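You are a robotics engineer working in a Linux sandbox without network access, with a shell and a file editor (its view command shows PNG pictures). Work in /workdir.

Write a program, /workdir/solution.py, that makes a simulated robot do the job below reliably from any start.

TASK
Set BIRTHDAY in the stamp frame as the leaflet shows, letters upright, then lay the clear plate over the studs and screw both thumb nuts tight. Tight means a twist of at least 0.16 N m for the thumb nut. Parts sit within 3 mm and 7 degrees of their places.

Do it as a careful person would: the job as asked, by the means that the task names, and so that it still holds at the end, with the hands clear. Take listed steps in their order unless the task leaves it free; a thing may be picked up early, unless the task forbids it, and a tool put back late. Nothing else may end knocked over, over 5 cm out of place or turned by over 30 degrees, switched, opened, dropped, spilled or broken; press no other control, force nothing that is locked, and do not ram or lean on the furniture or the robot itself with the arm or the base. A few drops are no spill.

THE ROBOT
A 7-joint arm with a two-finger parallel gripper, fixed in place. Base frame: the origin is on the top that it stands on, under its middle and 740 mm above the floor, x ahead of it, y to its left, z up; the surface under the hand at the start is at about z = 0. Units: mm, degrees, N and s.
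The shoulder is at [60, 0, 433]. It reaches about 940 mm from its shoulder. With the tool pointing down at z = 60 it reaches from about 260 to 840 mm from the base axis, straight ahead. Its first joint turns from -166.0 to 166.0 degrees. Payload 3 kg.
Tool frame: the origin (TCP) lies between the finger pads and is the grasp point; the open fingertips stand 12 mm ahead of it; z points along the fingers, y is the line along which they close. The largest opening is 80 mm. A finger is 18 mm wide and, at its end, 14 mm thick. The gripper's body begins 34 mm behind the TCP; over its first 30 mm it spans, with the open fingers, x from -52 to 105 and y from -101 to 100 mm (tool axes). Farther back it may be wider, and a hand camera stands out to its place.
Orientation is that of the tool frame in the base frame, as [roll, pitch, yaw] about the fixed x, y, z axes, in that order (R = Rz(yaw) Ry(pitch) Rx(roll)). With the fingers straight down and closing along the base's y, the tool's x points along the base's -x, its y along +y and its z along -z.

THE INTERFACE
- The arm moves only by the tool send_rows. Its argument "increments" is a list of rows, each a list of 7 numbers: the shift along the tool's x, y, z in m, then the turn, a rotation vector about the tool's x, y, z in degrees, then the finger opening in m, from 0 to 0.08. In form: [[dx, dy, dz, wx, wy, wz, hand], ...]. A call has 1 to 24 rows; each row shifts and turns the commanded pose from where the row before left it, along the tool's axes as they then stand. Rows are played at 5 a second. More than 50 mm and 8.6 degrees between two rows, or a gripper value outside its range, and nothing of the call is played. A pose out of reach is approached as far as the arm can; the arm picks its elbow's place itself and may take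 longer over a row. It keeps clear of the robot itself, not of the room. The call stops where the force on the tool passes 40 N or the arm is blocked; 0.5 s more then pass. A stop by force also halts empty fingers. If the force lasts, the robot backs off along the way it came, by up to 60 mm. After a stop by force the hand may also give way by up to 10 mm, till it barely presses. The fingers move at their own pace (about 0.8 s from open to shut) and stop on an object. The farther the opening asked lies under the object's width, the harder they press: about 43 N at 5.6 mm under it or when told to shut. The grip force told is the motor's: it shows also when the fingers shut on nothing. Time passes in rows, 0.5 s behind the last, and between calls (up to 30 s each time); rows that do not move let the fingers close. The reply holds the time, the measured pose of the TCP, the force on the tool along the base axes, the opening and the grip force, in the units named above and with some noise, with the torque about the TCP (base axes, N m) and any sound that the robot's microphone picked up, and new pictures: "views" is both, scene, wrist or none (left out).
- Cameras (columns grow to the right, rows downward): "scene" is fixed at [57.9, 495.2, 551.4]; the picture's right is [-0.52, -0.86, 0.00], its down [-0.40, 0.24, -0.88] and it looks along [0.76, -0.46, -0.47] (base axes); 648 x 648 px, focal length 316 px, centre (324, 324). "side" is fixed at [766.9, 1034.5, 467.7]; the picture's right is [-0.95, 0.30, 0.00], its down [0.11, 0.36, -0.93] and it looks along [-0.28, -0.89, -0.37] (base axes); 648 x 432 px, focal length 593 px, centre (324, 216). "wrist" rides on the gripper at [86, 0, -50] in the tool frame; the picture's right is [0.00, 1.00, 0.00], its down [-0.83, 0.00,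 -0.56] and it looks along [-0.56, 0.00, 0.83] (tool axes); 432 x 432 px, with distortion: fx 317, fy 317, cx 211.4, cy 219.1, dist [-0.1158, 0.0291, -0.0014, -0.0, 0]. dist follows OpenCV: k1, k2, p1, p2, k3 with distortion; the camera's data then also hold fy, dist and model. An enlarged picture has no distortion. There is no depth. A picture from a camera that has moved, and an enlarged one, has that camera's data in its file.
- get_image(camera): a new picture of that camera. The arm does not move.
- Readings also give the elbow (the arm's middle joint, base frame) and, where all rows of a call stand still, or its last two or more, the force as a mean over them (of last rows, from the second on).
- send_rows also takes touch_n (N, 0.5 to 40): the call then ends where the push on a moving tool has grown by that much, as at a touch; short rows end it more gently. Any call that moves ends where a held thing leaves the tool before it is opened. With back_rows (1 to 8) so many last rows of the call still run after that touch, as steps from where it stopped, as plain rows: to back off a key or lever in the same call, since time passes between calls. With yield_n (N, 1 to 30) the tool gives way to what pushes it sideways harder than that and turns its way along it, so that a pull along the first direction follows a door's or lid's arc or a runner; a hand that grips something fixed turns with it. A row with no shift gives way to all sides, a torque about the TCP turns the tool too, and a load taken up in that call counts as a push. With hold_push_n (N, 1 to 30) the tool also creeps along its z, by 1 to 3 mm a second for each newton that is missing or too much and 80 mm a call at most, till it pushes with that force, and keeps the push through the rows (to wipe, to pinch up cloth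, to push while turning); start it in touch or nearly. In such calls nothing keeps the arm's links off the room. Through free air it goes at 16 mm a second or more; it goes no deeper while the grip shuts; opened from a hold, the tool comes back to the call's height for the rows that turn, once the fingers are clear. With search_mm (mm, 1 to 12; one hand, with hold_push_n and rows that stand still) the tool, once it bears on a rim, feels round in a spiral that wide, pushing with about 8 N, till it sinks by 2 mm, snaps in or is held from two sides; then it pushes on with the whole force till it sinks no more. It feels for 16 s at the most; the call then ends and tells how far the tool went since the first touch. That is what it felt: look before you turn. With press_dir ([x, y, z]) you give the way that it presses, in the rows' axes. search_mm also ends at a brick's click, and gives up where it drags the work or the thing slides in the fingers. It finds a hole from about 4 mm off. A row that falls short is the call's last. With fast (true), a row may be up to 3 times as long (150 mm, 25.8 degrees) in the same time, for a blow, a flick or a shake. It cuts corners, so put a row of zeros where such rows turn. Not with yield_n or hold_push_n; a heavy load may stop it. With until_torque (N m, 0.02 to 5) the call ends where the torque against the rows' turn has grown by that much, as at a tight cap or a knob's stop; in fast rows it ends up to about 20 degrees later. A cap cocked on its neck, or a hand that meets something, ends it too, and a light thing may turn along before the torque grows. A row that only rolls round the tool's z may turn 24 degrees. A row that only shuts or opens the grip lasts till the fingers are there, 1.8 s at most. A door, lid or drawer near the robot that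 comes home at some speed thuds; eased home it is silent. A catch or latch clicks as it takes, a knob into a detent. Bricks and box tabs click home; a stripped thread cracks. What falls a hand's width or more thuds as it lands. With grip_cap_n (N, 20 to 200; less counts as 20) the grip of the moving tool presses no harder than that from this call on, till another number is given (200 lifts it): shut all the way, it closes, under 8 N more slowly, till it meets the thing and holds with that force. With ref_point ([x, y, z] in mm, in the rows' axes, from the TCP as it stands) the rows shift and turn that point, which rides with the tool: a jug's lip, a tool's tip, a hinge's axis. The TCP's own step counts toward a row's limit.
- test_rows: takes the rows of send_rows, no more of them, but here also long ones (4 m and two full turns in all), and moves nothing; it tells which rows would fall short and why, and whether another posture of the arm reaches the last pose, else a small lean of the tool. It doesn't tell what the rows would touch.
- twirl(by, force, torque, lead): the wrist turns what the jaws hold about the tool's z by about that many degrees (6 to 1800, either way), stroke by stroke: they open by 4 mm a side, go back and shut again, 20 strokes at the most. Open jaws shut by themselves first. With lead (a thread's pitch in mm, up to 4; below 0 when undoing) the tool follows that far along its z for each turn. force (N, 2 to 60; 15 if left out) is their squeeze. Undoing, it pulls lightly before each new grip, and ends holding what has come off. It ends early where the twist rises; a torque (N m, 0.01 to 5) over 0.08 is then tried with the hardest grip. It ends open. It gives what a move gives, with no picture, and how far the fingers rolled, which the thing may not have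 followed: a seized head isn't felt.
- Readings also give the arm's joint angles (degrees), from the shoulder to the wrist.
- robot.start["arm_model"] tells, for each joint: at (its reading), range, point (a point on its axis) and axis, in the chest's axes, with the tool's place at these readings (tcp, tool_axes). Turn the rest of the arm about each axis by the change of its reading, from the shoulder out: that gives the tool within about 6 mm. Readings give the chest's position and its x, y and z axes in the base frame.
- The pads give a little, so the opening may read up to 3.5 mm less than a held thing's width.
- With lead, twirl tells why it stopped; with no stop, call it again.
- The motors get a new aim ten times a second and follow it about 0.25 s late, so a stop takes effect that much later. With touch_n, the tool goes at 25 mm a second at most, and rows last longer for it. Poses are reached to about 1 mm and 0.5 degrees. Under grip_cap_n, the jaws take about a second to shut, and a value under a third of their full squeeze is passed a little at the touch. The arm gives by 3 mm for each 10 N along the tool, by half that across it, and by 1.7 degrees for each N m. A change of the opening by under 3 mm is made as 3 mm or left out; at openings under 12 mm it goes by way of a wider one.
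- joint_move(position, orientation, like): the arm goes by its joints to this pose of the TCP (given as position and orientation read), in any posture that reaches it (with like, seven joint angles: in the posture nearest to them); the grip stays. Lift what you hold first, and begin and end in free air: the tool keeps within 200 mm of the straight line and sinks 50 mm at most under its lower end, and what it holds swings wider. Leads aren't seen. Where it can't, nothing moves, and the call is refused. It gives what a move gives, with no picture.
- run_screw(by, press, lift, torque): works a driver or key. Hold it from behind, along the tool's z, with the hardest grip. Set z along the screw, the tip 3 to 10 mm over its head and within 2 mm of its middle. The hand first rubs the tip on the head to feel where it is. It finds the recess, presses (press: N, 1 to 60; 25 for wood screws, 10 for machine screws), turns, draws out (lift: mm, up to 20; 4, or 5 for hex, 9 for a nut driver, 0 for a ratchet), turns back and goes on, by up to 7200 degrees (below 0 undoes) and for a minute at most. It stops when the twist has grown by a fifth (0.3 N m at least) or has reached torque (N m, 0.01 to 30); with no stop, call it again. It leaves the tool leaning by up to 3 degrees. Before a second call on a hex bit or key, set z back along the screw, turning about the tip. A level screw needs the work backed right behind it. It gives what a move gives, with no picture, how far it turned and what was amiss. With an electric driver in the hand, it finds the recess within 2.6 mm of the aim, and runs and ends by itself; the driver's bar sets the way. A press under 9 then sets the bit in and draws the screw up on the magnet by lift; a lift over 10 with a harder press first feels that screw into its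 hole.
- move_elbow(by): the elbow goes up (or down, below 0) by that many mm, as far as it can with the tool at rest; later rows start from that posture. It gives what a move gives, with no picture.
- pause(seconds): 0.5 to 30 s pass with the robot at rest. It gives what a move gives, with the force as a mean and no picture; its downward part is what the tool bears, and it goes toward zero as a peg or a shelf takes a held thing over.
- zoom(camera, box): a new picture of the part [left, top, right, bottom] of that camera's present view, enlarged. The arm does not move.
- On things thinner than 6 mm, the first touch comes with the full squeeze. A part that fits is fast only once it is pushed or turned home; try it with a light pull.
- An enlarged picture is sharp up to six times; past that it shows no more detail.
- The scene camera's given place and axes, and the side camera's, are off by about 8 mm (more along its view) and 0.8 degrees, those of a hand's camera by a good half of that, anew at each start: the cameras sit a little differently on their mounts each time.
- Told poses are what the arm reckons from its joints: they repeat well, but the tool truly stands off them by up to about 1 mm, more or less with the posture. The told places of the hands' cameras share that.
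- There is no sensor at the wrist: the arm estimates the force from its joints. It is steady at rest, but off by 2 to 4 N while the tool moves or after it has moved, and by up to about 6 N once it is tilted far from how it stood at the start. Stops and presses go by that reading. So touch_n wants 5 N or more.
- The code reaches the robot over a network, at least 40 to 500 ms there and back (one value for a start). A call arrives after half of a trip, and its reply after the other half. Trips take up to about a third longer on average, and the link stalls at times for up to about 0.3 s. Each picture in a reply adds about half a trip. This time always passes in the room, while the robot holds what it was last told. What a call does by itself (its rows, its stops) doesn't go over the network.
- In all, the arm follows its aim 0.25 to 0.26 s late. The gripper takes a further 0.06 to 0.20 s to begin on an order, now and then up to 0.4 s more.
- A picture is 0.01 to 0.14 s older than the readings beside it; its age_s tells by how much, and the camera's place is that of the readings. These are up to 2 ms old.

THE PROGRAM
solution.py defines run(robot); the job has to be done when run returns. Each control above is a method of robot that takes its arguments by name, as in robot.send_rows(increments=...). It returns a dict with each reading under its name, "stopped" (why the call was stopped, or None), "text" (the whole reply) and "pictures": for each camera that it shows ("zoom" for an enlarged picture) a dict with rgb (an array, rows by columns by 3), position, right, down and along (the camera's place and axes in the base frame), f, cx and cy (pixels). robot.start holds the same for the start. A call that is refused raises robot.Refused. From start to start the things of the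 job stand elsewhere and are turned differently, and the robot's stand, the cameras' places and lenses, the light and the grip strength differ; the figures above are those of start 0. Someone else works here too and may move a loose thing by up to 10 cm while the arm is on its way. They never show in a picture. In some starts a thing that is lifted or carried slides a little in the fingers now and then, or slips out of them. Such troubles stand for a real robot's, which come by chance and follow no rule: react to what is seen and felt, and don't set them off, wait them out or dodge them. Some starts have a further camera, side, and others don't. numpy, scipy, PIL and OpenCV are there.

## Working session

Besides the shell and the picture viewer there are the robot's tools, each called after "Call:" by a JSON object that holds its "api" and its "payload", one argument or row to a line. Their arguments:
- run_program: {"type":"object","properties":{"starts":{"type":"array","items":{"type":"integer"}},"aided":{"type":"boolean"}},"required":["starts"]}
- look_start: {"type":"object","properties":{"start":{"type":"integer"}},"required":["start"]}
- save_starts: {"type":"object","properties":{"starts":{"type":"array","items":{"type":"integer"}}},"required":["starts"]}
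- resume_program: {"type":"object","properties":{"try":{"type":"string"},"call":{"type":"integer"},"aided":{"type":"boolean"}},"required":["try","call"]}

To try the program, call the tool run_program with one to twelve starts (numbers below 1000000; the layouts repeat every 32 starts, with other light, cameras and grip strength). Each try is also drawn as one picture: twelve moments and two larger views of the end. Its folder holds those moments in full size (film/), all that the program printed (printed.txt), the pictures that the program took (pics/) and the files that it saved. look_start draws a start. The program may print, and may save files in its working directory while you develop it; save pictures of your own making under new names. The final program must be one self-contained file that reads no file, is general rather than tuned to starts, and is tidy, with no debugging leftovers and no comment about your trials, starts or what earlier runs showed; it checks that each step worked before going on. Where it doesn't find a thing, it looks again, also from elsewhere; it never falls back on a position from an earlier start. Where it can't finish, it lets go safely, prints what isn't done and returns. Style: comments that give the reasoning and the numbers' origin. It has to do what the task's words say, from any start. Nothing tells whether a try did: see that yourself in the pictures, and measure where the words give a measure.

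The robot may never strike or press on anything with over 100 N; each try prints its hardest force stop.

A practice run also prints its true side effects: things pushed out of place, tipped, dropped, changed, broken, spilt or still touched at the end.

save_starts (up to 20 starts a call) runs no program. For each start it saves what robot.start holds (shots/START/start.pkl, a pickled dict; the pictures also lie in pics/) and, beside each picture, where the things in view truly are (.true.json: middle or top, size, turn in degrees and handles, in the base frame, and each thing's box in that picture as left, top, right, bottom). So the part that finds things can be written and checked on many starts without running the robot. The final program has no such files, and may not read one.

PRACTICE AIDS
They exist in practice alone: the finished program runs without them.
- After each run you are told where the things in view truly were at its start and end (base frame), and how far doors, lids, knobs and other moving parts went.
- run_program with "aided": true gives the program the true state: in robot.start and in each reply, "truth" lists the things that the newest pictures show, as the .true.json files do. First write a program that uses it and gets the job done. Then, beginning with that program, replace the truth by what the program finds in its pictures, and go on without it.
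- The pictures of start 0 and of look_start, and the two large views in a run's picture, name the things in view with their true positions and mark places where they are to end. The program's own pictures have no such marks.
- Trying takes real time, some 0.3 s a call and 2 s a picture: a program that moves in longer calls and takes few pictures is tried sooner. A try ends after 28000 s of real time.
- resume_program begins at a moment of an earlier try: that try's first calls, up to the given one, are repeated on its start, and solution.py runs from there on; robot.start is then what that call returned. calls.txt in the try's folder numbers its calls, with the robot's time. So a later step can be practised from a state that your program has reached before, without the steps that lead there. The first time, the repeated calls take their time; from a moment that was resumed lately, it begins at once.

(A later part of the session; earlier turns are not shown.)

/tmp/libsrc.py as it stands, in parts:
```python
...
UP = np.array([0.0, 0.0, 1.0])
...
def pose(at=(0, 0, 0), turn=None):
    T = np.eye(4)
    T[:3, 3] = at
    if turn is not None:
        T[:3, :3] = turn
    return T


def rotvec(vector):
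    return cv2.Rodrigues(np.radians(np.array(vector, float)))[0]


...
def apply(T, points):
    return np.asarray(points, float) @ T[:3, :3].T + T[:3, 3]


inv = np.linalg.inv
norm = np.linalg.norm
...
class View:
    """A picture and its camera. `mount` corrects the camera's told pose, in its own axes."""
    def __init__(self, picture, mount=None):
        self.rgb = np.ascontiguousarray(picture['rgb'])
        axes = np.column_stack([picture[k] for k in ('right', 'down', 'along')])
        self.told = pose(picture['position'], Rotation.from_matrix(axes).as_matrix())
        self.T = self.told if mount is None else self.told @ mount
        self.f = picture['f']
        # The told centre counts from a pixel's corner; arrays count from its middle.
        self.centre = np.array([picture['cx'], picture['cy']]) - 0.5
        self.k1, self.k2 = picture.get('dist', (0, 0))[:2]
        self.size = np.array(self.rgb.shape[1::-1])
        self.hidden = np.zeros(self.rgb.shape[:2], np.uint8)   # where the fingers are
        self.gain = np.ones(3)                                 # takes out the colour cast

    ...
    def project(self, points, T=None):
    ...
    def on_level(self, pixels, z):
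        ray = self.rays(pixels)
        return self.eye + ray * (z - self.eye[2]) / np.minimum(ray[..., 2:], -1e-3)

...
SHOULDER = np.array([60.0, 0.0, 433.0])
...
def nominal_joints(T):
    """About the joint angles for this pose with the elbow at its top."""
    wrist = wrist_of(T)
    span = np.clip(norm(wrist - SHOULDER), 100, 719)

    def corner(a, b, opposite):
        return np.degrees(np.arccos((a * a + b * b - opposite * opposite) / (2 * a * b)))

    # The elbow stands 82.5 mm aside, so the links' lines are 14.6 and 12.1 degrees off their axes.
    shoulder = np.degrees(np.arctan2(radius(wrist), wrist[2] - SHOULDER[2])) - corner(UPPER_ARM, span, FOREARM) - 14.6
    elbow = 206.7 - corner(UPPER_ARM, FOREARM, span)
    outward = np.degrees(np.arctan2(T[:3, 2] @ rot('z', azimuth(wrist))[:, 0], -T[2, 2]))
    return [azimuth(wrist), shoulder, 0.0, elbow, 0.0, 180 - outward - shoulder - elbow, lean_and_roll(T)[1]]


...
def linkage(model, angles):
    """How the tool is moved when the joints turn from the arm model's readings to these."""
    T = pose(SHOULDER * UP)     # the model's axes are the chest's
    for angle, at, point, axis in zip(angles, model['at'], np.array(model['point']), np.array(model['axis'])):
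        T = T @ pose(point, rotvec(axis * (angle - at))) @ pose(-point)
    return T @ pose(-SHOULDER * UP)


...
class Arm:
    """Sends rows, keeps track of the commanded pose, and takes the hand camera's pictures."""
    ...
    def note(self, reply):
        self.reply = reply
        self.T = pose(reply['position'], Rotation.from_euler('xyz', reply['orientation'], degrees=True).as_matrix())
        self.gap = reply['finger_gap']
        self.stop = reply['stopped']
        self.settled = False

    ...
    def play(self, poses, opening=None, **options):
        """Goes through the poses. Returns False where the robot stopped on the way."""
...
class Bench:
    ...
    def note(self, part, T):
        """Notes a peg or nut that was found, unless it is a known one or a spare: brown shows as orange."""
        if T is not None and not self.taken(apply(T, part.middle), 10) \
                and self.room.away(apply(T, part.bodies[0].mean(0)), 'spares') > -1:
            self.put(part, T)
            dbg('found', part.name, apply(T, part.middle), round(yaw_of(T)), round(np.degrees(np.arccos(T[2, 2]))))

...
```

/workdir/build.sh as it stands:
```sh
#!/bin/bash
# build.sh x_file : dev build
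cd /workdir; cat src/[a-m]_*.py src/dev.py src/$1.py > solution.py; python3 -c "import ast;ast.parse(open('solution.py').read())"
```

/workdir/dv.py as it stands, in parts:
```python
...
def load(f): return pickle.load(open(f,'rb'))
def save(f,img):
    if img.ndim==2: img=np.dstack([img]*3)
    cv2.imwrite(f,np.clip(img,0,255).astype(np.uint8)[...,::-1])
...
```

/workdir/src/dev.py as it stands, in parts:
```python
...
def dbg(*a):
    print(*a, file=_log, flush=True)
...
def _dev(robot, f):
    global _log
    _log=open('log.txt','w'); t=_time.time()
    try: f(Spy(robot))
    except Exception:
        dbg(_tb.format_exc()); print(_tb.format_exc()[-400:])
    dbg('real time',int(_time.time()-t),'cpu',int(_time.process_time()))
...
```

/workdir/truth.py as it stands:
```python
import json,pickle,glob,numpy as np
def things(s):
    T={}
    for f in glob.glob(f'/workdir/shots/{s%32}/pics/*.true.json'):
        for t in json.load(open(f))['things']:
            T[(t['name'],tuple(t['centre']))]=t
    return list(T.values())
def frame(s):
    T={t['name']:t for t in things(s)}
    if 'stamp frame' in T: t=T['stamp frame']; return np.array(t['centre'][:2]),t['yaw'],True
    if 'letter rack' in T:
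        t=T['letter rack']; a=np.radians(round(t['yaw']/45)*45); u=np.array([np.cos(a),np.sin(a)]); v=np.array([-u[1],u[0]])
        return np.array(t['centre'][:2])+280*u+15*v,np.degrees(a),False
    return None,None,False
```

```bash
cd /workdir && export PYTHONPATH=/workdir:/tmp:$PYTHONPATH && cat > /tmp/j73b.py <<'E'
from dv import *
s=load('shots/73/start.pkl')
sc=View(s['pictures']['scene']); sd=View(s['pictures']['side'])
for z in (0,10,30): print(z, sc.on_level(np.array([[298,208.]]),z), sd.on_level(np.array([[582,200.]]),z))
for c in [(-155,180),(-60,180),(-90,150)]:
    print(c, sc.project(np.array([[*c,z] for z in (0,200,400,600)])), sd.project(np.array([[*c,z] for z in (0,200,400)])))
print(sc.on_level(np.array([[232,290],[315,215],[241,160],[157,215.]]),0))
E
python /tmp/j73b.py; sed -n 35,75p src/e_room.py
```

```text
0 [[-226.67  112.02   -0.  ]] [[-115.7  -117.31    0.  ]]
10 [[-220.38  119.6    10.  ]] [[-119.62  -89.96   10.  ]]
30 [[-207.81  134.76   30.  ]] [[-127.47  -35.25   30.  ]]
(-155, 180) [[ 297.21  231.24]
 [ 289.98  179.03]
 [ 277.26   87.2 ]
 [ 248.99 -116.89]] [[567.86 253.56]
 [591.11 149.9 ]
 [619.24  24.43]]
(-60, 180) [[276.38 248.71]
 [262.94 199.55]
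 [238.78 111.16]
 [182.53 -94.58]] [[516.47 239.63]
 [533.78 140.63]
 [554.5   22.12]]
(-90, 150) [[ 276.76  237.92]
 [ 263.72  186.84]
 [ 240.59   96.24]
 [ 188.3  -108.64]] [[536.7  238.28]
 [555.71 139.74]
 [578.45  21.9 ]]
[[ 134.68  190.73    0.  ]
 [-244.68  176.08    0.  ]
 [-243.6  -208.38    0.  ]
 [ 123.74 -218.24    0.  ]]
def hand_boxes(gap):
    """Low and high corners of the hand's parts in the tool's axes, the fingertips first."""
    y = gap / 2
    fingers = [((-9, y, -6), (9, y + 14, 12)), ((-10, y + 4, -14), (10, y + 20, -6)), ((-11, y + 6, -36), (11, y + 26, -14))]
    boxes = [b for low, high in fingers for b in ((low, high), ((low[0], -high[1], low[2]), (high[0], -low[1], high[2])))]
    boxes += [((-30, -101, -105), (30, 101, -35)), ((-52, -26, -100), (-29, 26, -42)),
              ((68, -16, -85), (105, 16, -42)), ((30, -20, -110), (80, 20, -62))]
    return np.array(boxes, float)


class Room:
    """Named groups of boxes."""

    def __init__(self):
        self.things = {}
        self.put('table', [block(pose(-50 * UP), 4000, 4000, 50)], edges=False)
        # The robot's stand; a mast rises from one of its rear corners.
        self.put('stand', [box(np.eye(4), (-200, -122, 0), (145, 225, 100)), block(pose((-155, 180, 100)), 70, 70, 700)])

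    def put(self, name, boxes, edges=True):
        points = np.vstack([edge_points(*b) for b in boxes]) if edges and boxes else np.zeros((0, 3))
        self.things[name] = (boxes, points)
        self.cache = {}

    def shrunk(self, by):
        """The room with the sides of all things drawn in by that many mm."""
        room = Room()
        for name, (boxes, points) in self.things.items():
            room.put(name, [(T, np.maximum(half - (by, by, 0), 1)) for T, half in boxes], len(points) > 0)
        return room

    def without(self, names):
        names = frozenset(names)
        if names not in self.cache:
            things = [thing for name, thing in self.things.items() if name not in names]
            boxes = [b for thing in things for b in thing[0]]
            self.cache[names] = (np.array([inv(T) for T, _ in boxes]), np.array([half for _, half in boxes]),
                                 np.vstack([thing[1] for thing in things]))
        return self.cache[names]

    def distance(self, points, but=()):
```

```bash
cd /workdir && export PYTHONPATH=/workdir:/tmp:$PYTHONPATH && cat > /tmp/mast.py <<'E'
from dv import *
out=[]
for d in glob.glob('shots/*/start.pkl'):
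    s=load(d)
    for n,p in s['pictures'].items():
        if n=='wrist': continue
        v=View(p)
        zs=np.arange(100,1600,50)
        P=np.array([[-155,180,z] for z in zs],float)
        c=apply(inv(v.T),P); px=v.project(P)
        ok=(c[:,2]>50)&(px>=0).all(1)&(px<v.size).all(1)
        if ok.any(): out.append((zs[ok].max(),d,n))
out.sort(reverse=True); print(out[:8])
ims=[]
for z,d,n in out[:4]:
    v=View(load(d)['pictures'][n]); im=v.rgb.copy()
    for zz in range(100,1600,100):
        p=v.project(np.array([[-155,180,zz]],float))[0]
        cv2.putText(im,'-%d'%zz,(int(p[0]),int(p[1])),0,0.35,(255,0,0),1)
    ims.append(cv2.copyMakeBorder(im,0,648-im.shape[0],0,0,0))
save('pics/mast.png',np.vstack([np.hstack(ims[:2]),np.hstack(ims[2:])]))
for d in sorted(glob.glob('shots/*/start.pkl'),key=lambda d:int(d.split('/')[1])):
    s=load(d); print(d.split('/')[1],np.round(s['position']),np.round(s['joint angles']))
E
python /tmp/mast.py
```

```text
[(np.int64(1200), 'shots/13/start.pkl', 'scene'), (np.int64(1200), 'shots/1007/start.pkl', 'scene'), (np.int64(1000), 'shots/29/start.pkl', 'scene'), (np.int64(1000), 'shots/15/start.pkl', 'scene'), (np.int64(800), 'shots/4/start.pkl', 'scene'), (np.int64(800), 'shots/25/start.pkl', 'scene'), (np.int64(750), 'shots/3/start.pkl', 'scene'), (np.int64(750), 'shots/1036/start.pkl', 'scene')]
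0 [ 538. -157.  252.] [-34.  10.  15. 137.  -4.  34. -15.]
1 [547.  33. 313.] [ 14.  -0. -10. 138.  -0.  42.   4.]
2 [448. 335. 334.] [ 40.   1.   1. 132.   0.  46.  41.]
3 [240. 497. 313.] [ 68.   6.   2. 130.  -0.  44.  70.]
4 [285. 436. 306.] [ 63.   1.   0. 138.   0.  41.  63.]
5 [229. 508. 313.] [ 72.   7.  -0. 129.   0.  44.  72.]
6 [453. 310. 257.] [ 38.   8.   0. 137.  -0.  35.  38.]
7 [504. 242. 301.] [ 28.   4.   1. 135.  -0.  41.  29.]
8 [475.  78. 301.] [  9.  -9.   2. 151.   0.  38.  10.]
9 [-59. 417. 349.] [ 64. -17.  42. 146.  16.  48.  94.]
10 [289. 339. 255.] [ 54.  -4.   2. 154.   0.  30.  56.]
11 [435. 215. 338.] [ 28. -12.   2. 147.   0.  45.  30.]
12 [-107. -364.  262.] [-114.   -7.   -1.  156.   -0.   31. -115.]
13 [548. 105. 354.] [ 11.  -2.   1. 134.   0.  49.  12.]
14 [366. 306. 256.] [ 44.  -1.   1. 150.   0.  31.  45.]
15 [-32. 409. 326.] [ 53. -20.  51. 149.  22.  45.  87.]
16 [465.  93. 289.] [ 11.  -8.   2. 152.   0.  36.  13.]
17 [507.  63. 311.] [  6.  -6.   3. 145.   0.  41.   8.]
18 [431. 104. 262.] [ 13.  -9.   3. 159.   1.  30.  15.]
19 [ 475. -238.  272.] [-30.   3.  -0. 141.   0.  35. -30.]
20 [-123.  438.  348.] [ 80.  -7.  32. 139.   5.  47. 109.]
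21 [ 468. -127.  331.] [ 14. -14. -31. 148. -10.  44. -10.]
22 [460. 139. 284.] [ 16.  -7.   3. 151.   1.  35.  19.]
23 [394. 388. 272.] [ 49.   8.   0. 135.   0.  37.  49.]
24 [ 463. -144.  289.] [-19.  -7.  -1. 150.  -0.  36. -20.]
25 [184. 425. 267.] [ 73.  -1.   1. 148.   0.  33.  74.]
26 [335. 256. 293.] [ 40. -16.   3. 159.   1.  36.  42.]
27 [180. 516. 267.] [ 76.  11.   1. 131.  -0.  38.  77.]
28 [318. 357. 284.] [ 52.  -4.   3. 148.   0.  36.  54.]
29 [260. 421. 357.] [ 62.  -8.   2. 140.   0.  48.  64.]
30 [504. 243. 273.] [ 29.   7.   0. 136.   0.  37.  29.]
31 [ 97. 548. 346.] [ 87.   6.  -1. 124.   0.  50.  86.]
73 [-84. 325. 295.] [ 49. -50.  71. 158.  57.  60.  73.]
992 [284. 336. 262.] [ 53.  -6.   4. 155.   1.  31.  56.]
1001 [431. 222. 325.] [ 29. -10.   2. 148.   1.  43.  30.]
1004 [ 264. -477.  354.] [-66.   0.  -1. 130.   0.  49. -67.]
1007 [141. 390. 353.] [ 77. -20.   1. 152.   1.  48.  78.]
1012 [314. 346. 360.] [ 52. -15.   2. 146.   1.  49.  53.]
1013 [455. 175. 305.] [ 22.  -8.   2. 149.   0.  39.  24.]
1024 [455. 168. 307.] [ 21.  -9.   2. 149.   1.  40.  23.]
1033 [-28. 466. 338.] [ 54.  -7.  46. 140.   7.  46.  95.]
1036 [ 218. -364.  304.] [-66. -14.  -1. 155.  -0.  39. -66.]
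1039 [327. 334. 286.] [ 50.  -6.   2. 150.   0.  36.  51.]
1044 [-71. 371. 344.] [ 90. -21.  21. 154.  10.  46. 102.]
1045 [330. 355. 313.] [ 51.  -7.   2. 146.   0.  41.  52.]
1065 [321. 364. 252.] [ 54.   2.   0. 147.   0.  31.  54.]
1068 [  82. -486.  319.] [-87.  -1.  -0. 138.   0.  43. -88.]
1071 [344. 404. 346.] [ 53.  -3.   2. 135.   0.  48.  55.]
1076 [514. 222. 292.] [ 26.   5.   0. 136.  -0.  40.  26.]
1097 [354. 420. 330.] [ 55.   2.   0. 132.  -0.  46.  55.]
1103 [287. 292. 344.] [ 50. -24.   2. 158.   1.  46.  51.]
1108 [-90. 447. 317.] [ 70.  -4.  39. 141.   4.  42. 106.]
1129 [335. 351. 276.] [ 51.  -2.   1. 147.   0.  34.  52.]
```

View /workdir/pics/mast.png

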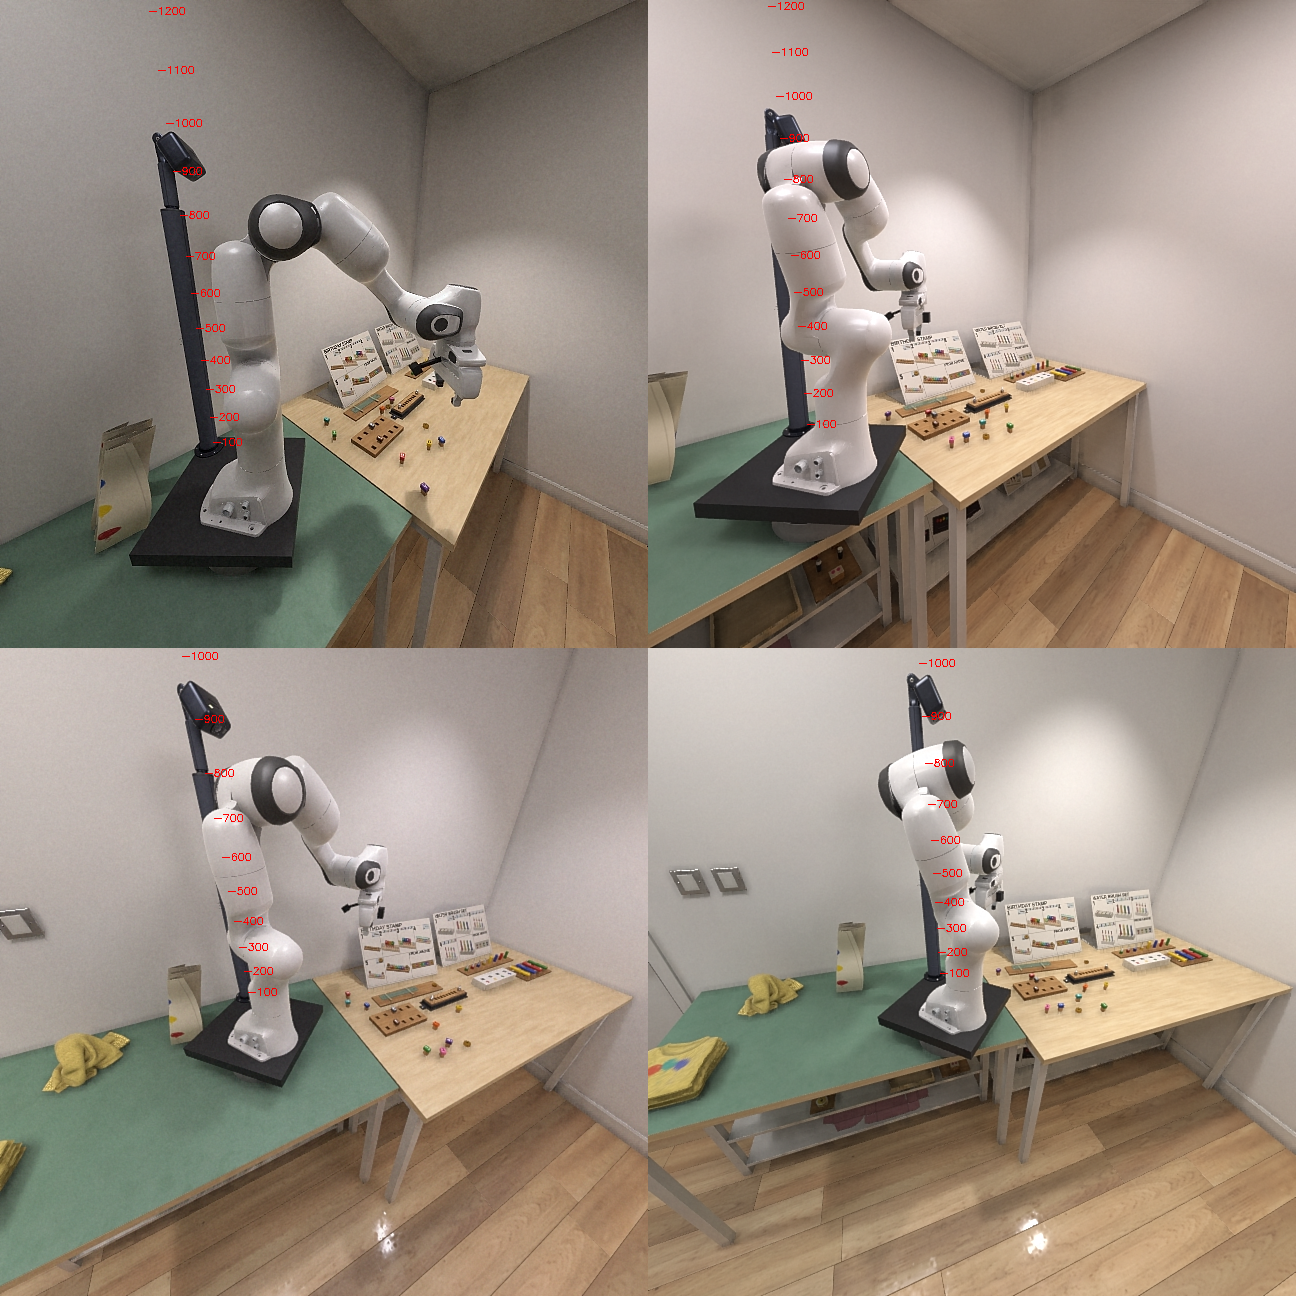

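```bash
cd /workdir && export PYTHONPATH=/workdir:/tmp:$PYTHONPATH && cat > /tmp/cap.py <<'E'
from dv import *
s=load('shots/73/start.pkl'); m=s['arm_model']
T0=pose(s['position'],Rotation.from_euler('xyz',s['orientation'],degrees=True).as_matrix())
own=inv(linkage(m,s['joint angles']))@T0
def fk(q):
    T=pose(SHOULDER*UP); P=[];A=[]
    for angle,at,point,axis in zip(q,m['at'],np.array(m['point']),np.array(m['axis'])):
        P.append(apply(T,[point])[0]); A.append(T[:3,:3]@axis)
        T=T@pose(point,rotvec(axis*(angle-at)))@pose(-point)
    return np.array(P),np.array(A),T@pose(-SHOULDER*UP)@own
def balls(q):
    P,A,T=fk(q); S,P3,E,W=P[0],P[2],P[3],P[4]; a4,a5,a6=A[3],A[4],A[5]
    L=lambda a,b,r,n=5:[(*(a+(b-a)*t),r) for t in np.linspace(0,1,n)]
    B=L(S,P3,70)+L(E-60*a4,E+60*a4,62)+L(W-384*a5,W-210*a5,62)+L(W-190*a5+55*a6,W+90*a6,30,8)+L(W-10*a6,W+70*a6,52)
    B+=L(apply(T,[(0,0,-240)])[0],apply(T,[(0,0,-110)])[0],50)+L(apply(T,[(0,-70,-65)])[0],apply(T,[(0,70,-65)])[0],40)+[(*apply(T,[(86,0,-65)])[0],28),(*T[:3,3],50)]
    return np.array(B),T
def clear(B):
    d=np.hypot(np.hypot(B[:,0]+160,B[:,1]-183),np.maximum(B[:,2]-960,0))-26-B[:,3]
    h=norm(B[:,:3]-(-115,170,925),axis=1)-60-B[:,3]
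    return np.minimum(d,h)
if __name__=='__main__':
    for q in (s['joint angles'],[52,-56,57,153,47,72,75],[10,-64,81,116,63,85,72],[64,-17,42,146,16,48,94],[53,-20,51,149,22,45,87],[80,-7,32,139,5,47,109],[90,-21,21,154,10,46,102]):
        B,T=balls(q); c=clear(B); print(np.round(q),c.min().round(),c.argmin(),B[c.argmin()])
    q0=np.array(s['joint angles'])
    lo,hi=np.transpose(m['range'])+[[8],[-8]]
    Q=np.array([[50,-50,80,135,50,70,73],[60,-30,90,100,30,120,60],[60,-5,80,25,0,165,40]],float)
    qe=np.array([60,-5,0,110,0,70,0.])
    def res(x):
        Qs=np.vstack([q0,x.reshape(-1,7),qe]); r=[]
        for i,(a,b) in enumerate(zip(Qs,Qs[1:])):
            for t in np.linspace(0,1,10)[1:]:
                B,T=balls(a+(b-a)*t)
                want=min(35,35*t) if i==0 else 35
                r+=list(np.maximum(want-clear(B),0))
                if i<len(Qs)-2: r+=list(0.1*np.maximum(np.hypot(B[:,0]-60,B[:,1])+B[:,3]-430,0))
            r+=list(0.12*(b-a))
        return np.array(r)
    f=least_squares(res,Q.ravel(),bounds=(np.tile(lo,3),np.tile(hi,3)),max_nfev=40,diff_step=1e-3)
    Qs=np.vstack([q0,f.x.reshape(-1,7),qe]); print(Qs.round())
    for a,b in zip(Qs,Qs[1:]):
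        for t in np.linspace(0,1,6)[1:]:
            B,T=balls(a+(b-a)*t); print(T[:3,3].round(),T[:3,2].round(1),clear(B).min().round(),(np.hypot(B[:,0]-60,B[:,1])+B[:,3]).max().round(),B[:,0].min().round(),B[:,1].min().round())
        print()
E
time python /tmp/cap.py
```

```text
[ 49. -50.  71. 158.  57.  60.  73.] -12.0 19 [-202.43  196.07  542.3    30.  ]
[ 52 -56  57 153  47  72  75] -22.0 19 [-194.22  186.05  612.88   30.  ]
[ 10 -64  81 116  63  85  72] 7.0 14 [-246.44  221.83  609.38   62.  ]
[ 64 -17  42 146  16  48  94] 6.0 16 [-102.3   204.94  664.26   30.  ]
[ 53 -20  51 149  22  45  87] 3.0 15 [-101.42  188.76  668.4    30.  ]
[ 80  -7  32 139   5  47 109] 8.0 16 [-110.07  223.68  664.69   30.  ]
[ 90 -21  21 154  10  46 102] -7.0 19 [-116.77  206.89  604.5    30.  ]
[[ 49. -50.  71. 158.  57.  60.  73.]
 [ 24. -90.  68. 136.   2. 103. 111.]
 [ 79. -54.  -8.  60.  54.  11. 111.]
 [ 70. -31.  -4.  84.  27.  40.  56.]
 [ 60.  -5.   0. 110.   0.  70.   0.]]
[-53. 333. 328.] [ 0.2 -0.  -1. ] 2.0 462.0 -239.0 -186.0
[-18. 331. 368.] [ 0.4 -0.1 -0.9] 13.0 455.0 -269.0 -182.0
[ 14. 319. 416.] [ 0.6 -0.2 -0.8] 20.0 466.0 -296.0 -170.0
[ 34. 296. 472.] [ 0.7 -0.3 -0.6] 27.0 481.0 -318.0 -153.0
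[ 33. 267. 529.] [ 0.8 -0.5 -0.4] 34.0 495.0 -334.0 -130.0

[-108.  345.  663.] [ 0.8  0.3 -0.5] 29.0 499.0 -327.0 -181.0
[-233.  284.  881.] [ 0.3  0.9 -0.3] 33.0 499.0 -360.0 -221.0
[-234.  104. 1107.] [-0.1  1.   0.2] 105.0 406.0 -307.0 -271.0
[ -91. -110. 1256.] [-0.2  0.7  0.7] 190.0 380.0 -157.0 -292.0
[ 121. -280. 1289.] [0.  0.2 1. ] 190.0 396.0 -25.0 -367.0

[ 121. -142. 1308.] [0.  0.5 0.9] 190.0 328.0 -28.0 -261.0
[ 130.   -3. 1300.] [0.  0.7 0.7] 190.0 301.0 -29.0 -233.0
[ 149.  130. 1265.] [0.  0.9 0.5] 190.0 273.0 -28.0 -201.0
[ 176.  250. 1203.] [0.1 1.  0.3] 150.0 325.0 -26.0 -173.0
[ 207.  351. 1119.] [ 0.1  1.  -0. ] 113.0 430.0 -21.0 -151.0

[ 242.  434. 1013.] [ 0.1  0.9 -0.3] 98.0 520.0 -13.0 -126.0
[275. 487. 894.] [ 0.1  0.8 -0.6] 105.0 583.0 -4.0 -100.0
[303. 512. 770.] [ 0.1  0.6 -0.8] 127.0 616.0 7.0 -75.0
[324. 507. 648.] [ 0.1  0.4 -0.9] 123.0 622.0 21.0 -49.0
[336. 478. 537.] [ 0.   0.1 -1. ] 123.0 602.0 35.0 -24.0

real	0m10.426s
user	0m13.462s
sys	0m0.086s
```

```bash
cd /workdir && cat > src/x_p2.py <<'E'

def _go(robot):
    model=robot.start['arm_model']; arm=Arm(robot)
    own=inv(linkage(model,arm.reply['joint angles']))@arm.T
    def jm(q):
        t=_time.time(); T=linkage(model,q)@own
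        try: arm.note(robot.joint_move(position=T[:3,3].tolist(),orientation=Rotation.from_matrix(T[:3,:3]).as_euler('xyz',degrees=True).tolist(),like=[float(v) for v in q])); arm.aim=arm.T; return True
        except robot.Refused as e: dbg('REFUSED',e,T[:3,3],np.round(q),int(_time.time()-t))
    if not jm([79,-50,0,60,50,20,100]):
        jm([24,-85,68,136,2,100,100])
        if not jm([79,-50,0,60,50,20,100]):
            jm([45,-70,35,100,25,60,100]); jm([79,-50,0,60,50,20,100])
    if not jm([60,-5,0,110,0,70,0]):
        jm([70,-31,0,84,27,40,56]); jm([60,-5,0,110,0,70,0])
def run(robot): _dev(robot,_go)
E
./build.sh x_p2
```

```text
(no output)
```

Call:
{"api": "run_program", "payload": {
  "starts": [73],
  "aided": true
}}

```text
start 73: the program ran to its end; ended at 3 s after 8 calls; force stops 0; side effects: none; picture: runs/052_start73/film.png
truly, at the start (base frame, mm): teal letter peg middle [135.0, 438.0, 17.0], turned -59.0 degrees; red letter peg middle [58.0, 619.0, 17.0], turned 126.0 degrees; pink letter peg middle [364.0, 728.0, 17.0], turned 103.0 degrees; green letter peg middle [257.0, 425.0, 17.0], turned 127.0 degrees; purple letter peg middle [222.0, 779.0, 17.0], turned -67.0 degrees; yellow letter peg middle [-18.0, 734.0, 17.0], turned 31.0 degrees; orange letter peg middle [264.0, 566.0, 17.0], turned 145.0 degrees; blue letter peg middle [31.0, 734.0, 17.0], turned 162.0 degrees; clear clamp plate middle [330.0, 558.0, 21.0], turned -90.0 degrees; thumb nut middle [51.0, 493.0, 7.0], turned 146.0 degrees; thumb nut middle [278.0, 255.0, 7.0], turned -74.0 degrees; stamp frame middle [205.0, 373.0, 34.0], turned -90.0 degrees
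truly, at the end (base frame, mm): teal letter peg middle [135.0, 438.0, 17.0], turned -59.0 degrees; red letter peg middle [58.0, 619.0, 17.0], turned 126.0 degrees; pink letter peg middle [364.0, 728.0, 17.0], turned 103.0 degrees; green letter peg middle [257.0, 425.0, 17.0], turned 127.0 degrees; purple letter peg middle [222.0, 779.0, 17.0], turned -67.0 degrees; yellow letter peg middle [-18.0, 734.0, 17.0], turned 31.0 degrees; orange letter peg middle [264.0, 566.0, 17.0], turned 145.0 degrees; blue letter peg middle [31.0, 734.0, 17.0], turned 162.0 degrees; clear clamp plate middle [330.0, 558.0, 21.0], turned -90.0 degrees; thumb nut middle [51.0, 493.0, 7.0], turned 146.0 degrees; thumb nut middle [278.0, 255.0, 7.0], turned -74.0 degrees
```

```bash
cd /workdir && cat runs/$(ls runs | grep start73 | tail -1)/log.txt | cut -c1-330
```

```text
REFUSED it found no way there; nothing moved [  35.92 -170.8  1314.37] [ 79 -50   0  60  50  20 100] 2
   . 1 joint 0 {'position': [41.99731806537508, 285.6833624901016, 524.6563566283706], 'orientation': [143.63714860329998, 61.027938370733224, 108.85582491507537], 'like': [24.0, -85.0, 68.0, 136.0, 2.0, 100.0, 100.0]} t2.4 p[41.6, 286.2, 524.4] o[144.3, 60.8, 109.7] F[-0.3, -1.1, -2.1] Mz0.08 g80.2/0.0 q[29, -72, 67, 135, -4, 1
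REFUSED it found no way there; nothing moved [  35.92 -170.8  1314.37] [ 79 -50   0  60  50  20 100] 2
REFUSED it found no way there; nothing moved [-230.73  287.18  948.66] [ 45 -70  35 100  25  60 100] 0
REFUSED it found no way there; nothing moved [  35.92 -170.8  1314.37] [ 79 -50   0  60  50  20 100] 2
REFUSED it found no way there; nothing moved [336.44 478.32 536.79] [ 60  -5   0 110   0  70   0] 2
REFUSED it found no way there; nothing moved [ 159.16  359.73 1125.97] [ 70 -31   0  84  27  40  56] 2
REFUSED it found no way there; nothing moved [336.44 478.32 536.79] [ 60  -5   0 110   0  70   0] 2
real time 17 cpu 0
```

```bash
cd /workdir && export PYTHONPATH=/workdir:/tmp:$PYTHONPATH && cat > /tmp/cap2.py <<'E'
from cap import *
import sys
q0=np.array(s['joint angles'])
lo,hi=np.transpose(m['range'])+[[15],[-15]]
lo[5]=25
qe=np.array([60,-5,0,110,0,70,0.])
inits=[np.array([[30,-70,67,135,0,100,90],[50,-70,45,105,20,70,90],[70,-55,10,70,30,40,80],[70,-31,0,60,20,40,56]],float),
 np.array([[40,-55,85,135,50,80,73],[45,-45,100,120,40,100,60],[50,-30,100,70,20,130,40],[60,-10,50,30,0,130,20]],float),
 np.array([[40,-55,85,135,50,80,73],[45,-45,110,130,40,70,60],[50,-45,130,120,20,40,40],[60,-40,30,110,0,90,20]],float)]
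for Q in inits:
    def res(x):
        Qs=np.vstack([q0,x.reshape(-1,7),qe]); r=[]
        for i,(a,b) in enumerate(zip(Qs,Qs[1:])):
            A,Z=fk(a)[2][:3,3],fk(b)[2][:3,3]
            for t in np.linspace(0,1,7)[1:]:
                B,T=balls(a+(b-a)*t); p=T[:3,3]
                want=50*t if i==0 else 50
                r+=list(np.maximum(want-clear(B),0))
                if i<len(Qs)-2: r+=list(0.06*np.maximum(np.hypot(B[:,0]-60,B[:,1])+B[:,3]-450,0))
                u=np.clip((p-A)@(Z-A)/((Z-A)@(Z-A)),0,1)
                r+=[0.3*max(norm(p-A-u*(Z-A))-110,0)]
            r+=list(0.12*(b-a))
        return np.array(r)
    f=least_squares(res,Q.ravel(),bounds=(np.tile(lo,len(Q)),np.tile(hi,len(Q))),max_nfev=40,diff_step=1e-3)
    Qs=np.vstack([q0,f.x.reshape(-1,7),qe]); print(f.cost); print(Qs.round())
    for a,b in zip(Qs,Qs[1:]):
        for t in np.linspace(0,1,3)[1:]:
            B,T=balls(a+(b-a)*t); print(T[:3,3].round(),T[:3,2].round(1),clear(B).min().round(),(np.hypot(B[:,0]-60,B[:,1])+B[:,3]).max().round(),B[:,0].min().round(),B[:,1].min().round())
    print()
E
time python /tmp/cap2.py
```

```text
474.8824175348676
[[ 49. -50.  71. 158.  57.  60.  73.]
 [ 23. -84.  62. 124.  -7.  99. 102.]
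 [ 43. -69.  29.  89.  36.  48. 102.]
 [ 56. -55.  18.  80.  23.  51.  71.]
 [ 60. -33.   7.  83.  12.  59.  36.]
 [ 60.  -5.   0. 110.   0.  70.   0.]]
[-21. 361. 436.] [ 0.5 -0.1 -0.8] 24.0 485.0 -276.0 -171.0
[ -9. 316. 625.] [ 0.9 -0.3 -0.3] 52.0 535.0 -330.0 -124.0
[-177.  364.  806.] [ 0.7  0.6 -0.4] 49.0 531.0 -359.0 -169.0
[-279.  197. 1073.] [0.  1.  0.1] 67.0 474.0 -366.0 -209.0
[-208.  165. 1127.] [0.  1.  0.2] 53.0 397.0 -294.0 -224.0
[-127.  152. 1168.] [0.  1.  0.2] 84.0 351.0 -220.0 -226.0
[  13.  261. 1138.] [ 0.2  1.  -0.1] 68.0 315.0 -112.0 -187.0
[ 137.  362. 1064.] [ 0.2  0.9 -0.3] 50.0 420.0 -56.0 -151.0
[273. 484. 813.] [ 0.2  0.6 -0.8] 96.0 579.0 -11.0 -90.0
[336. 478. 537.] [ 0.   0.1 -1. ] 123.0 602.0 35.0 -24.0

565.2278782707145
[[ 49. -50.  71. 158.  57.  60.  73.]
 [ 32. -67.  59. 112.  56. 136.  99.]
 [100. -56.  34.  97.  28. 144.  57.]
 [ 93. -47.  27.  61.  45. 115.  21.]
 [ 69. -21.  11.  56.  35.  84.  12.]
 [ 60.  -5.   0. 110.   0.  70.   0.]]
[-194.  322.  413.] [-0.1 -0.2 -1. ] 25.0 511.0 -270.0 -174.0
[-267.  246.  530.] [-0.  -0.5 -0.9] 48.0 534.0 -352.0 -153.0
[-285.   50.  640.] [ 0.2 -0.3 -0.9] 102.0 470.0 -376.0 -257.0
[-191.  -81.  734.] [ 0.3 -0.1 -1. ] 155.0 388.0 -275.0 -292.0
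[-251.  -81.  842.] [-0.2  0.1 -1. ] 147.0 424.0 -307.0 -278.0
[-278. -113.  969.] [-0.6  0.3 -0.8] 176.0 433.0 -287.0 -284.0
[-215.  134. 1063.] [-0.6  0.5 -0.6] 50.0 356.0 -231.0 -182.0
[ -32.  340. 1102.] [-0.4  0.8 -0.4] 88.0 402.0 -69.0 -107.0
[185. 514. 847.] [-0.1  0.6 -0.8] 82.0 579.0 1.0 -65.0
[336. 478. 537.] [ 0.   0.1 -1. ] 123.0 602.0 35.0 -24.0

1324.054947706351
[[ 49. -50.  71. 158.  57.  60.  73.]
 [ 32. -67.  61. 117.  61. 137. 104.]
 [135. -82.  70. 157.  19. 131.  58.]
 [149. -84. 149. 147. -37. 114.  12.]
 [ 82.  -9.  27. 119.  60. 121. -27.]
 [ 60.  -5.   0. 110.   0.  70.   0.]]
[-193.  315.  397.] [-0.2 -0.3 -0.9] 23.0 504.0 -265.0 -174.0
[-271.  243.  506.] [-0.1 -0.6 -0.8] 48.0 533.0 -345.0 -153.0
[-211.  -13.  419.] [ 0.6 -0.4 -0.7] 97.0 479.0 -382.0 -324.0
[-32. -67. 397.] [ 0.8  0.3 -0.5] 180.0 429.0 -231.0 -344.0
[-60. -66. 418.] [0.6 0.7 0.5] 187.0 449.0 -198.0 -337.0
[ -92. -167.  322.] [-0.1  0.   1. ] 190.0 442.0 -92.0 -259.0
[-172. -109.  384.] [ 0.8  0.5 -0.4] 190.0 529.0 -365.0 -315.0
[-244.  277.  591.] [-0.5 -0.8 -0.3] 42.0 560.0 -244.0 -48.0
[ -3. 452. 518.] [-0.5 -0.3 -0.8] 90.0 579.0 -29.0 -36.0
[336. 478. 537.] [ 0.   0.1 -1. ] 123.0 602.0 35.0 -24.0

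real	0m37.006s
user	0m45.155s
sys	0m0.154s
```

```bash
cd /workdir && cat > src/x_p2.py <<'E'

def _go(robot):
    model=robot.start['arm_model']; arm=Arm(robot)
    own=inv(linkage(model,arm.reply['joint angles']))@arm.T
    def jm(q):
        t=_time.time(); T=linkage(model,q)@own
        try: arm.note(robot.joint_move(position=T[:3,3].round().tolist(),orientation=Rotation.from_matrix(T[:3,:3]).as_euler('xyz',degrees=True).round(1).tolist(),like=[float(v) for v in q])); arm.aim=arm.T; return True
        except robot.Refused as e: dbg('REFUSED',e,T[:3,3],np.round(q),int(_time.time()-t))
    for q in ([23,-84,62,124,-7,99,102],[43,-69,29,89,36,48,102],[56,-55,18,80,23,51,71],[60,-33,7,83,12,59,36],[60,-5,0,110,0,70,0]):
        if not jm(q):
            arm.play([linkage(model,x)@own for x in np.linspace(arm.reply['joint angles'],q,17)[1:]])
def run(robot): _dev(robot,_go)
E
./build.sh x_p2
```

```text
(no output)
```

Call:
{"api": "run_program", "payload": {
  "starts": [73],
  "aided": true
}}

```text
start 73: the program ran to its end; ended at 12 s after 6 calls; force stops 0; side effects: none; picture: runs/053_start73/film.png
truly, at the start (base frame, mm): teal letter peg middle [135.0, 438.0, 17.0], turned -59.0 degrees; red letter peg middle [58.0, 619.0, 17.0], turned 126.0 degrees; pink letter peg middle [364.0, 728.0, 17.0], turned 103.0 degrees; green letter peg middle [257.0, 425.0, 17.0], turned 127.0 degrees; purple letter peg middle [222.0, 779.0, 17.0], turned -67.0 degrees; yellow letter peg middle [-18.0, 734.0, 17.0], turned 31.0 degrees; orange letter peg middle [264.0, 566.0, 17.0], turned 145.0 degrees; blue letter peg middle [31.0, 734.0, 17.0], turned 162.0 degrees; clear clamp plate middle [330.0, 558.0, 21.0], turned -90.0 degrees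; thumb nut middle [51.0, 493.0, 7.0], turned 146.0 degrees; thumb nut middle [278.0, 255.0, 7.0], turned -74.0 degrees; stamp frame middle [205.0, 373.0, 34.0], turned -90.0 degrees
truly, at the end (base frame, mm): teal letter peg middle [135.0, 438.0, 17.0], turned -59.0 degrees; red letter peg middle [58.0, 619.0, 17.0], turned 126.0 degrees; pink letter peg middle [364.0, 728.0, 17.0], turned 103.0 degrees; green letter peg middle [257.0, 425.0, 17.0], turned 127.0 degrees; purple letter peg middle [222.0, 779.0, 17.0], turned -67.0 degrees; yellow letter peg middle [-18.0, 734.0, 17.0], turned 31.0 degrees; orange letter peg middle [264.0, 566.0, 17.0], turned 145.0 degrees; blue letter peg middle [31.0, 734.0, 17.0], turned 162.0 degrees; clear clamp plate middle [330.0, 558.0, 21.0], turned -90.0 degrees; thumb nut middle [51.0, 493.0, 7.0], turned 146.0 degrees; thumb nut middle [278.0, 255.0, 7.0], turned -74.0 degrees
```

```bash
cd /workdir && cat runs/$(ls runs | grep start73 | tail -1)/log.txt | cut -c1-430
```

```text
REFUSED it found no way there; nothing moved [ -7.25 313.82 625.23] [ 23 -84  62 124  -7  99 102] 1
   . 1 send_ 16  t4.0 p[-7.8, 313.6, 625.8] o[121.8, 56.4, 97.4] F[2.1, -2.6, -2.2] Mz0.1 g80.2/0.0 q[21, -86, 61, 124, -5, 98, 99]  
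   . 2 joint 0 {'position': [-275.0, 199.0, 1074.0], 'orientation': [81.6, -2.4, 179.4], 'like': [43.0, -69.0, 29.0, 89.0, 36.0, 48.0, 102.0]} t6.0 p[-274.6, 199.4, 1074.0] o[81.6, -2.4, 179.3] F[1.4, -1.0, -5.1] Mz-0.25 g80.2/0.1 q[43, -68, 29, 89, 35, 47, 101]  
   . 3 joint 0 {'position': [-129.0, 154.0, 1167.0], 'orientation': [79.9, 22.5, 173.9], 'like': [56.0, -55.0, 18.0, 80.0, 23.0, 51.0, 71.0]} t7.6 p[-129.0, 153.9, 1167.0] o[79.9, 22.5, 174.0] F[0.9, 0.7, -4.2] Mz-0.34 g80.2/0.0 q[55, -55, 17, 80, 24, 51, 70]  
   . 4 joint 0 {'position': [145.0, 360.0, 1066.0], 'orientation': [117.3, 44.9, -174.5], 'like': [60.0, -33.0, 7.0, 83.0, 12.0, 59.0, 36.0]} t10.0 p[144.5, 359.3, 1066.5] o[117.1, 45.0, -174.4] F[0.7, 0.0, -3.2] Mz-0.21 g80.2/0.0 q[59, -33, 7, 83, 12, 58, 35]  
   . 5 joint 0 {'position': [336.0, 478.0, 537.0], 'orientation': [180.0, 5.0, -120.0], 'like': [60.0, -5.0, 0.0, 110.0, 0.0, 70.0, 0.0]} t12.4 p[335.9, 477.8, 537.4] o[-180.0, 5.2, -119.9] F[0.1, -0.9, 0.7] Mz-0.06 g80.2/0.0 q[54, -5, 5, 110, 0, 69, 0]  
real time 12 cpu 0
```

View /workdir/runs/053_start73/film.png

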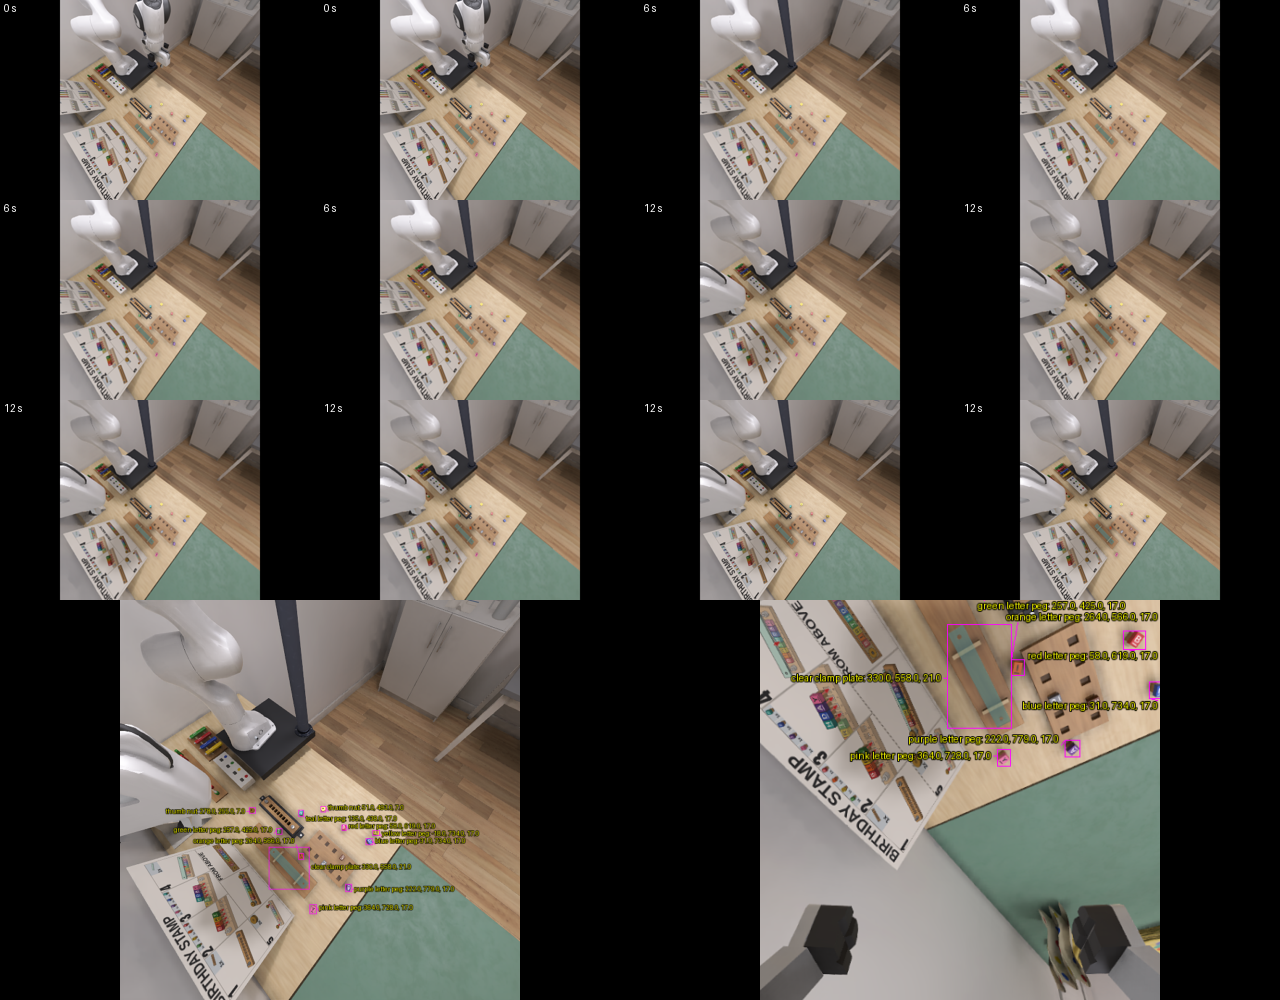

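```bash
cd /workdir && cat /tmp/ed.py; sed -n 1,30p src/a_base.py; cat src/m_run.py src/x_s3.py
```

```text
def sub(f,a,b,n=1):
    f='/workdir/src/'+f; s=open(f).read(); assert s.count(a)>=1,(f,a); open(f,'w').write(s.replace(a,b) if n==0 else s.replace(a,b,n))
def between(f,a,b,new):
    f='/workdir/src/'+f; s=open(f).read(); i=s.index(a); j=s.index(b,i); open(f,'w').write(s[:i]+new+s[j:])
"""Sets BIRTHDAY in the stamp frame, lays the clear plate over the studs and tightens both nuts."""
import collections
import functools
import itertools

import cv2
import numpy as np
from scipy.ndimage import map_coordinates
from scipy.optimize import least_squares
from scipy.spatial import KDTree
from scipy.spatial.transform import Rotation

# Lengths are in mm and angles in degrees. A pose is a 4 x 4 matrix.

# ---------------------------------------------------------------- the kit
# Sizes are measured on the parts. The frame's axes: x along the row from socket 1 to 8, y away
# from the printed numbers, origin in the middle of its top face.
FRAME_SIZE = (210.0, 44.0, 16.5)
FRAME_TOP = 28.5                    # above the table, when it sits in its holder
HOLDER_RIM, POCKET_DEPTH = 22.0, 10.0
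SOCKET_SIZE = (13.0, 17.0)
SOCKET_X = (np.arange(8) - 3.5) * 17.0
STUD_X = 86.5
# Heights above the frame's top: of its collars and studs, and of the tops of the mounted parts.
COLLAR_TOP, STUD_TOP = 12.2, 26.7
PEG_TOP, PLATE_TOP, NUT_TOP = 12.5, COLLAR_TOP + 6, COLLAR_TOP + 20
PEG_HEIGHT = 33.0

UP = np.array([0.0, 0.0, 1.0])
# Sets of motions that a fit may change: shifts along x, y, z are 0 to 2, turns about them 3 to 5.


# ---------------------------------------------------------------- the job
def is_reversed(bench):
    return bench.frame.T[:2, 0] @ bench.home[:2, 0] < 0


def reverse_frame(bench):
    """Brings the frame's far end within reach, or puts it back as it was."""
    insist(bench, turn_frame, bench.home if is_reversed(bench) else bench.home @ flat(0, 0, 0, 180))


def set_word(bench):
    """Sets the pegs from the nearer end on, so that each has one neighbour at most. Then it reads
    them all again, since the fingers may have upset that neighbour."""
    order = sorted((range(8), range(7, -1, -1)), key=lambda ks: radius(socket(bench.frame.T, ks[0])[:3, 3]))[0]
    for _ in range(3):
        for k in order:
            if k in bench.filled:
                continue
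            places = peg_places(bench.frame.T, k)
            way = Planner(bench.room, bench.pegs[k]).cheapest(places, places)
            dbg('SOCKET', k, way and round(way.end.cost, 1))
            if len(bench.filled) >= 3 and (way is None or way.end.cost > 2.5) \
                    and radius(places[0].T[:3, 3]) > radius(bench.home[:3, 3]):
                checkpoint(bench, 'before turn')
                reverse_frame(bench)
            insist(bench, set_peg, k)
        bench.travel(bench.viewpoint(bench.frame.T[:3, 3], 220, 0))
        upset = [k for k in order if not peg_is_seated(bench, k)]
        if not upset:
            return
        for k in upset:
            bench.mount(bench.pegs[k], None)
    raise Trouble('the pegs do not stay in their sockets')


def screw_nuts(bench):
    """The nearer nut comes first: it holds the plate, should the frame have to be turned round."""
    def seat(x):
        return bench.frame.T @ pose((x, 0, NUT_TOP))

    for nut, x in zip(bench.nuts, sorted((-STUD_X, STUD_X), key=lambda x: radius(seat(x)[:3, 3]))):
        if bench.started and strokes(bench, nut, seat(x)) is None:
            reverse_frame(bench)
            checkpoint(bench, 'turned')
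        twist = insist(bench, screw_nut, nut, x)
        print('The %s is tight: the pads slipped on it at about %.2f N m.' % (nut.name, twist))
        checkpoint(bench, 'nut')
    if is_reversed(bench):
        reverse_frame(bench)


def withdraw(arm, bench):
    """Leaves the hand empty and high over the work."""
    if bench and bench.load:
        try:
            recover(bench)
        except Trouble:
            # It is set down where it is, on whatever is under it.
            arm.feel_down(arm.T[2, 3], 6)
    arm.grip(max(arm.opening, arm.gap + 8 * (arm.opening == 0)))
    arm.climb(200)


def run(robot):
    arm, bench = Arm(robot), None
    steps = [('set the word', set_word), ('lay the plate', lambda bench: insist(bench, lay_plate)),
             ('tighten both nuts', screw_nuts)]
    try:
        bench = Bench(arm, find_frame(arm))
        bench.survey()
        while steps:
            checkpoint(bench, steps[0][0])
            steps[0][1](bench)
            steps.pop(0)
        print('%s is set, the plate is on and both nuts are tight.' % WORD)
    except (Trouble, ValueError, robot.Refused) as trouble:
        dbg(_tb.format_exc())
        print('Not done: %s. The reason: %s.' % (', '.join(name for name, _ in steps), trouble))
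    finally:
        withdraw(arm, bench)

def _go(robot):
    arm=Arm(robot); b=Bench(arm,find_frame(arm)); v=b.overlook()
    print(len(v),'views; frame',b.home[:3,3].round(1),round(yaw_of(b.home),1),'q',arm.reply['joint angles'])
def run(robot): _dev(robot,_go)
```

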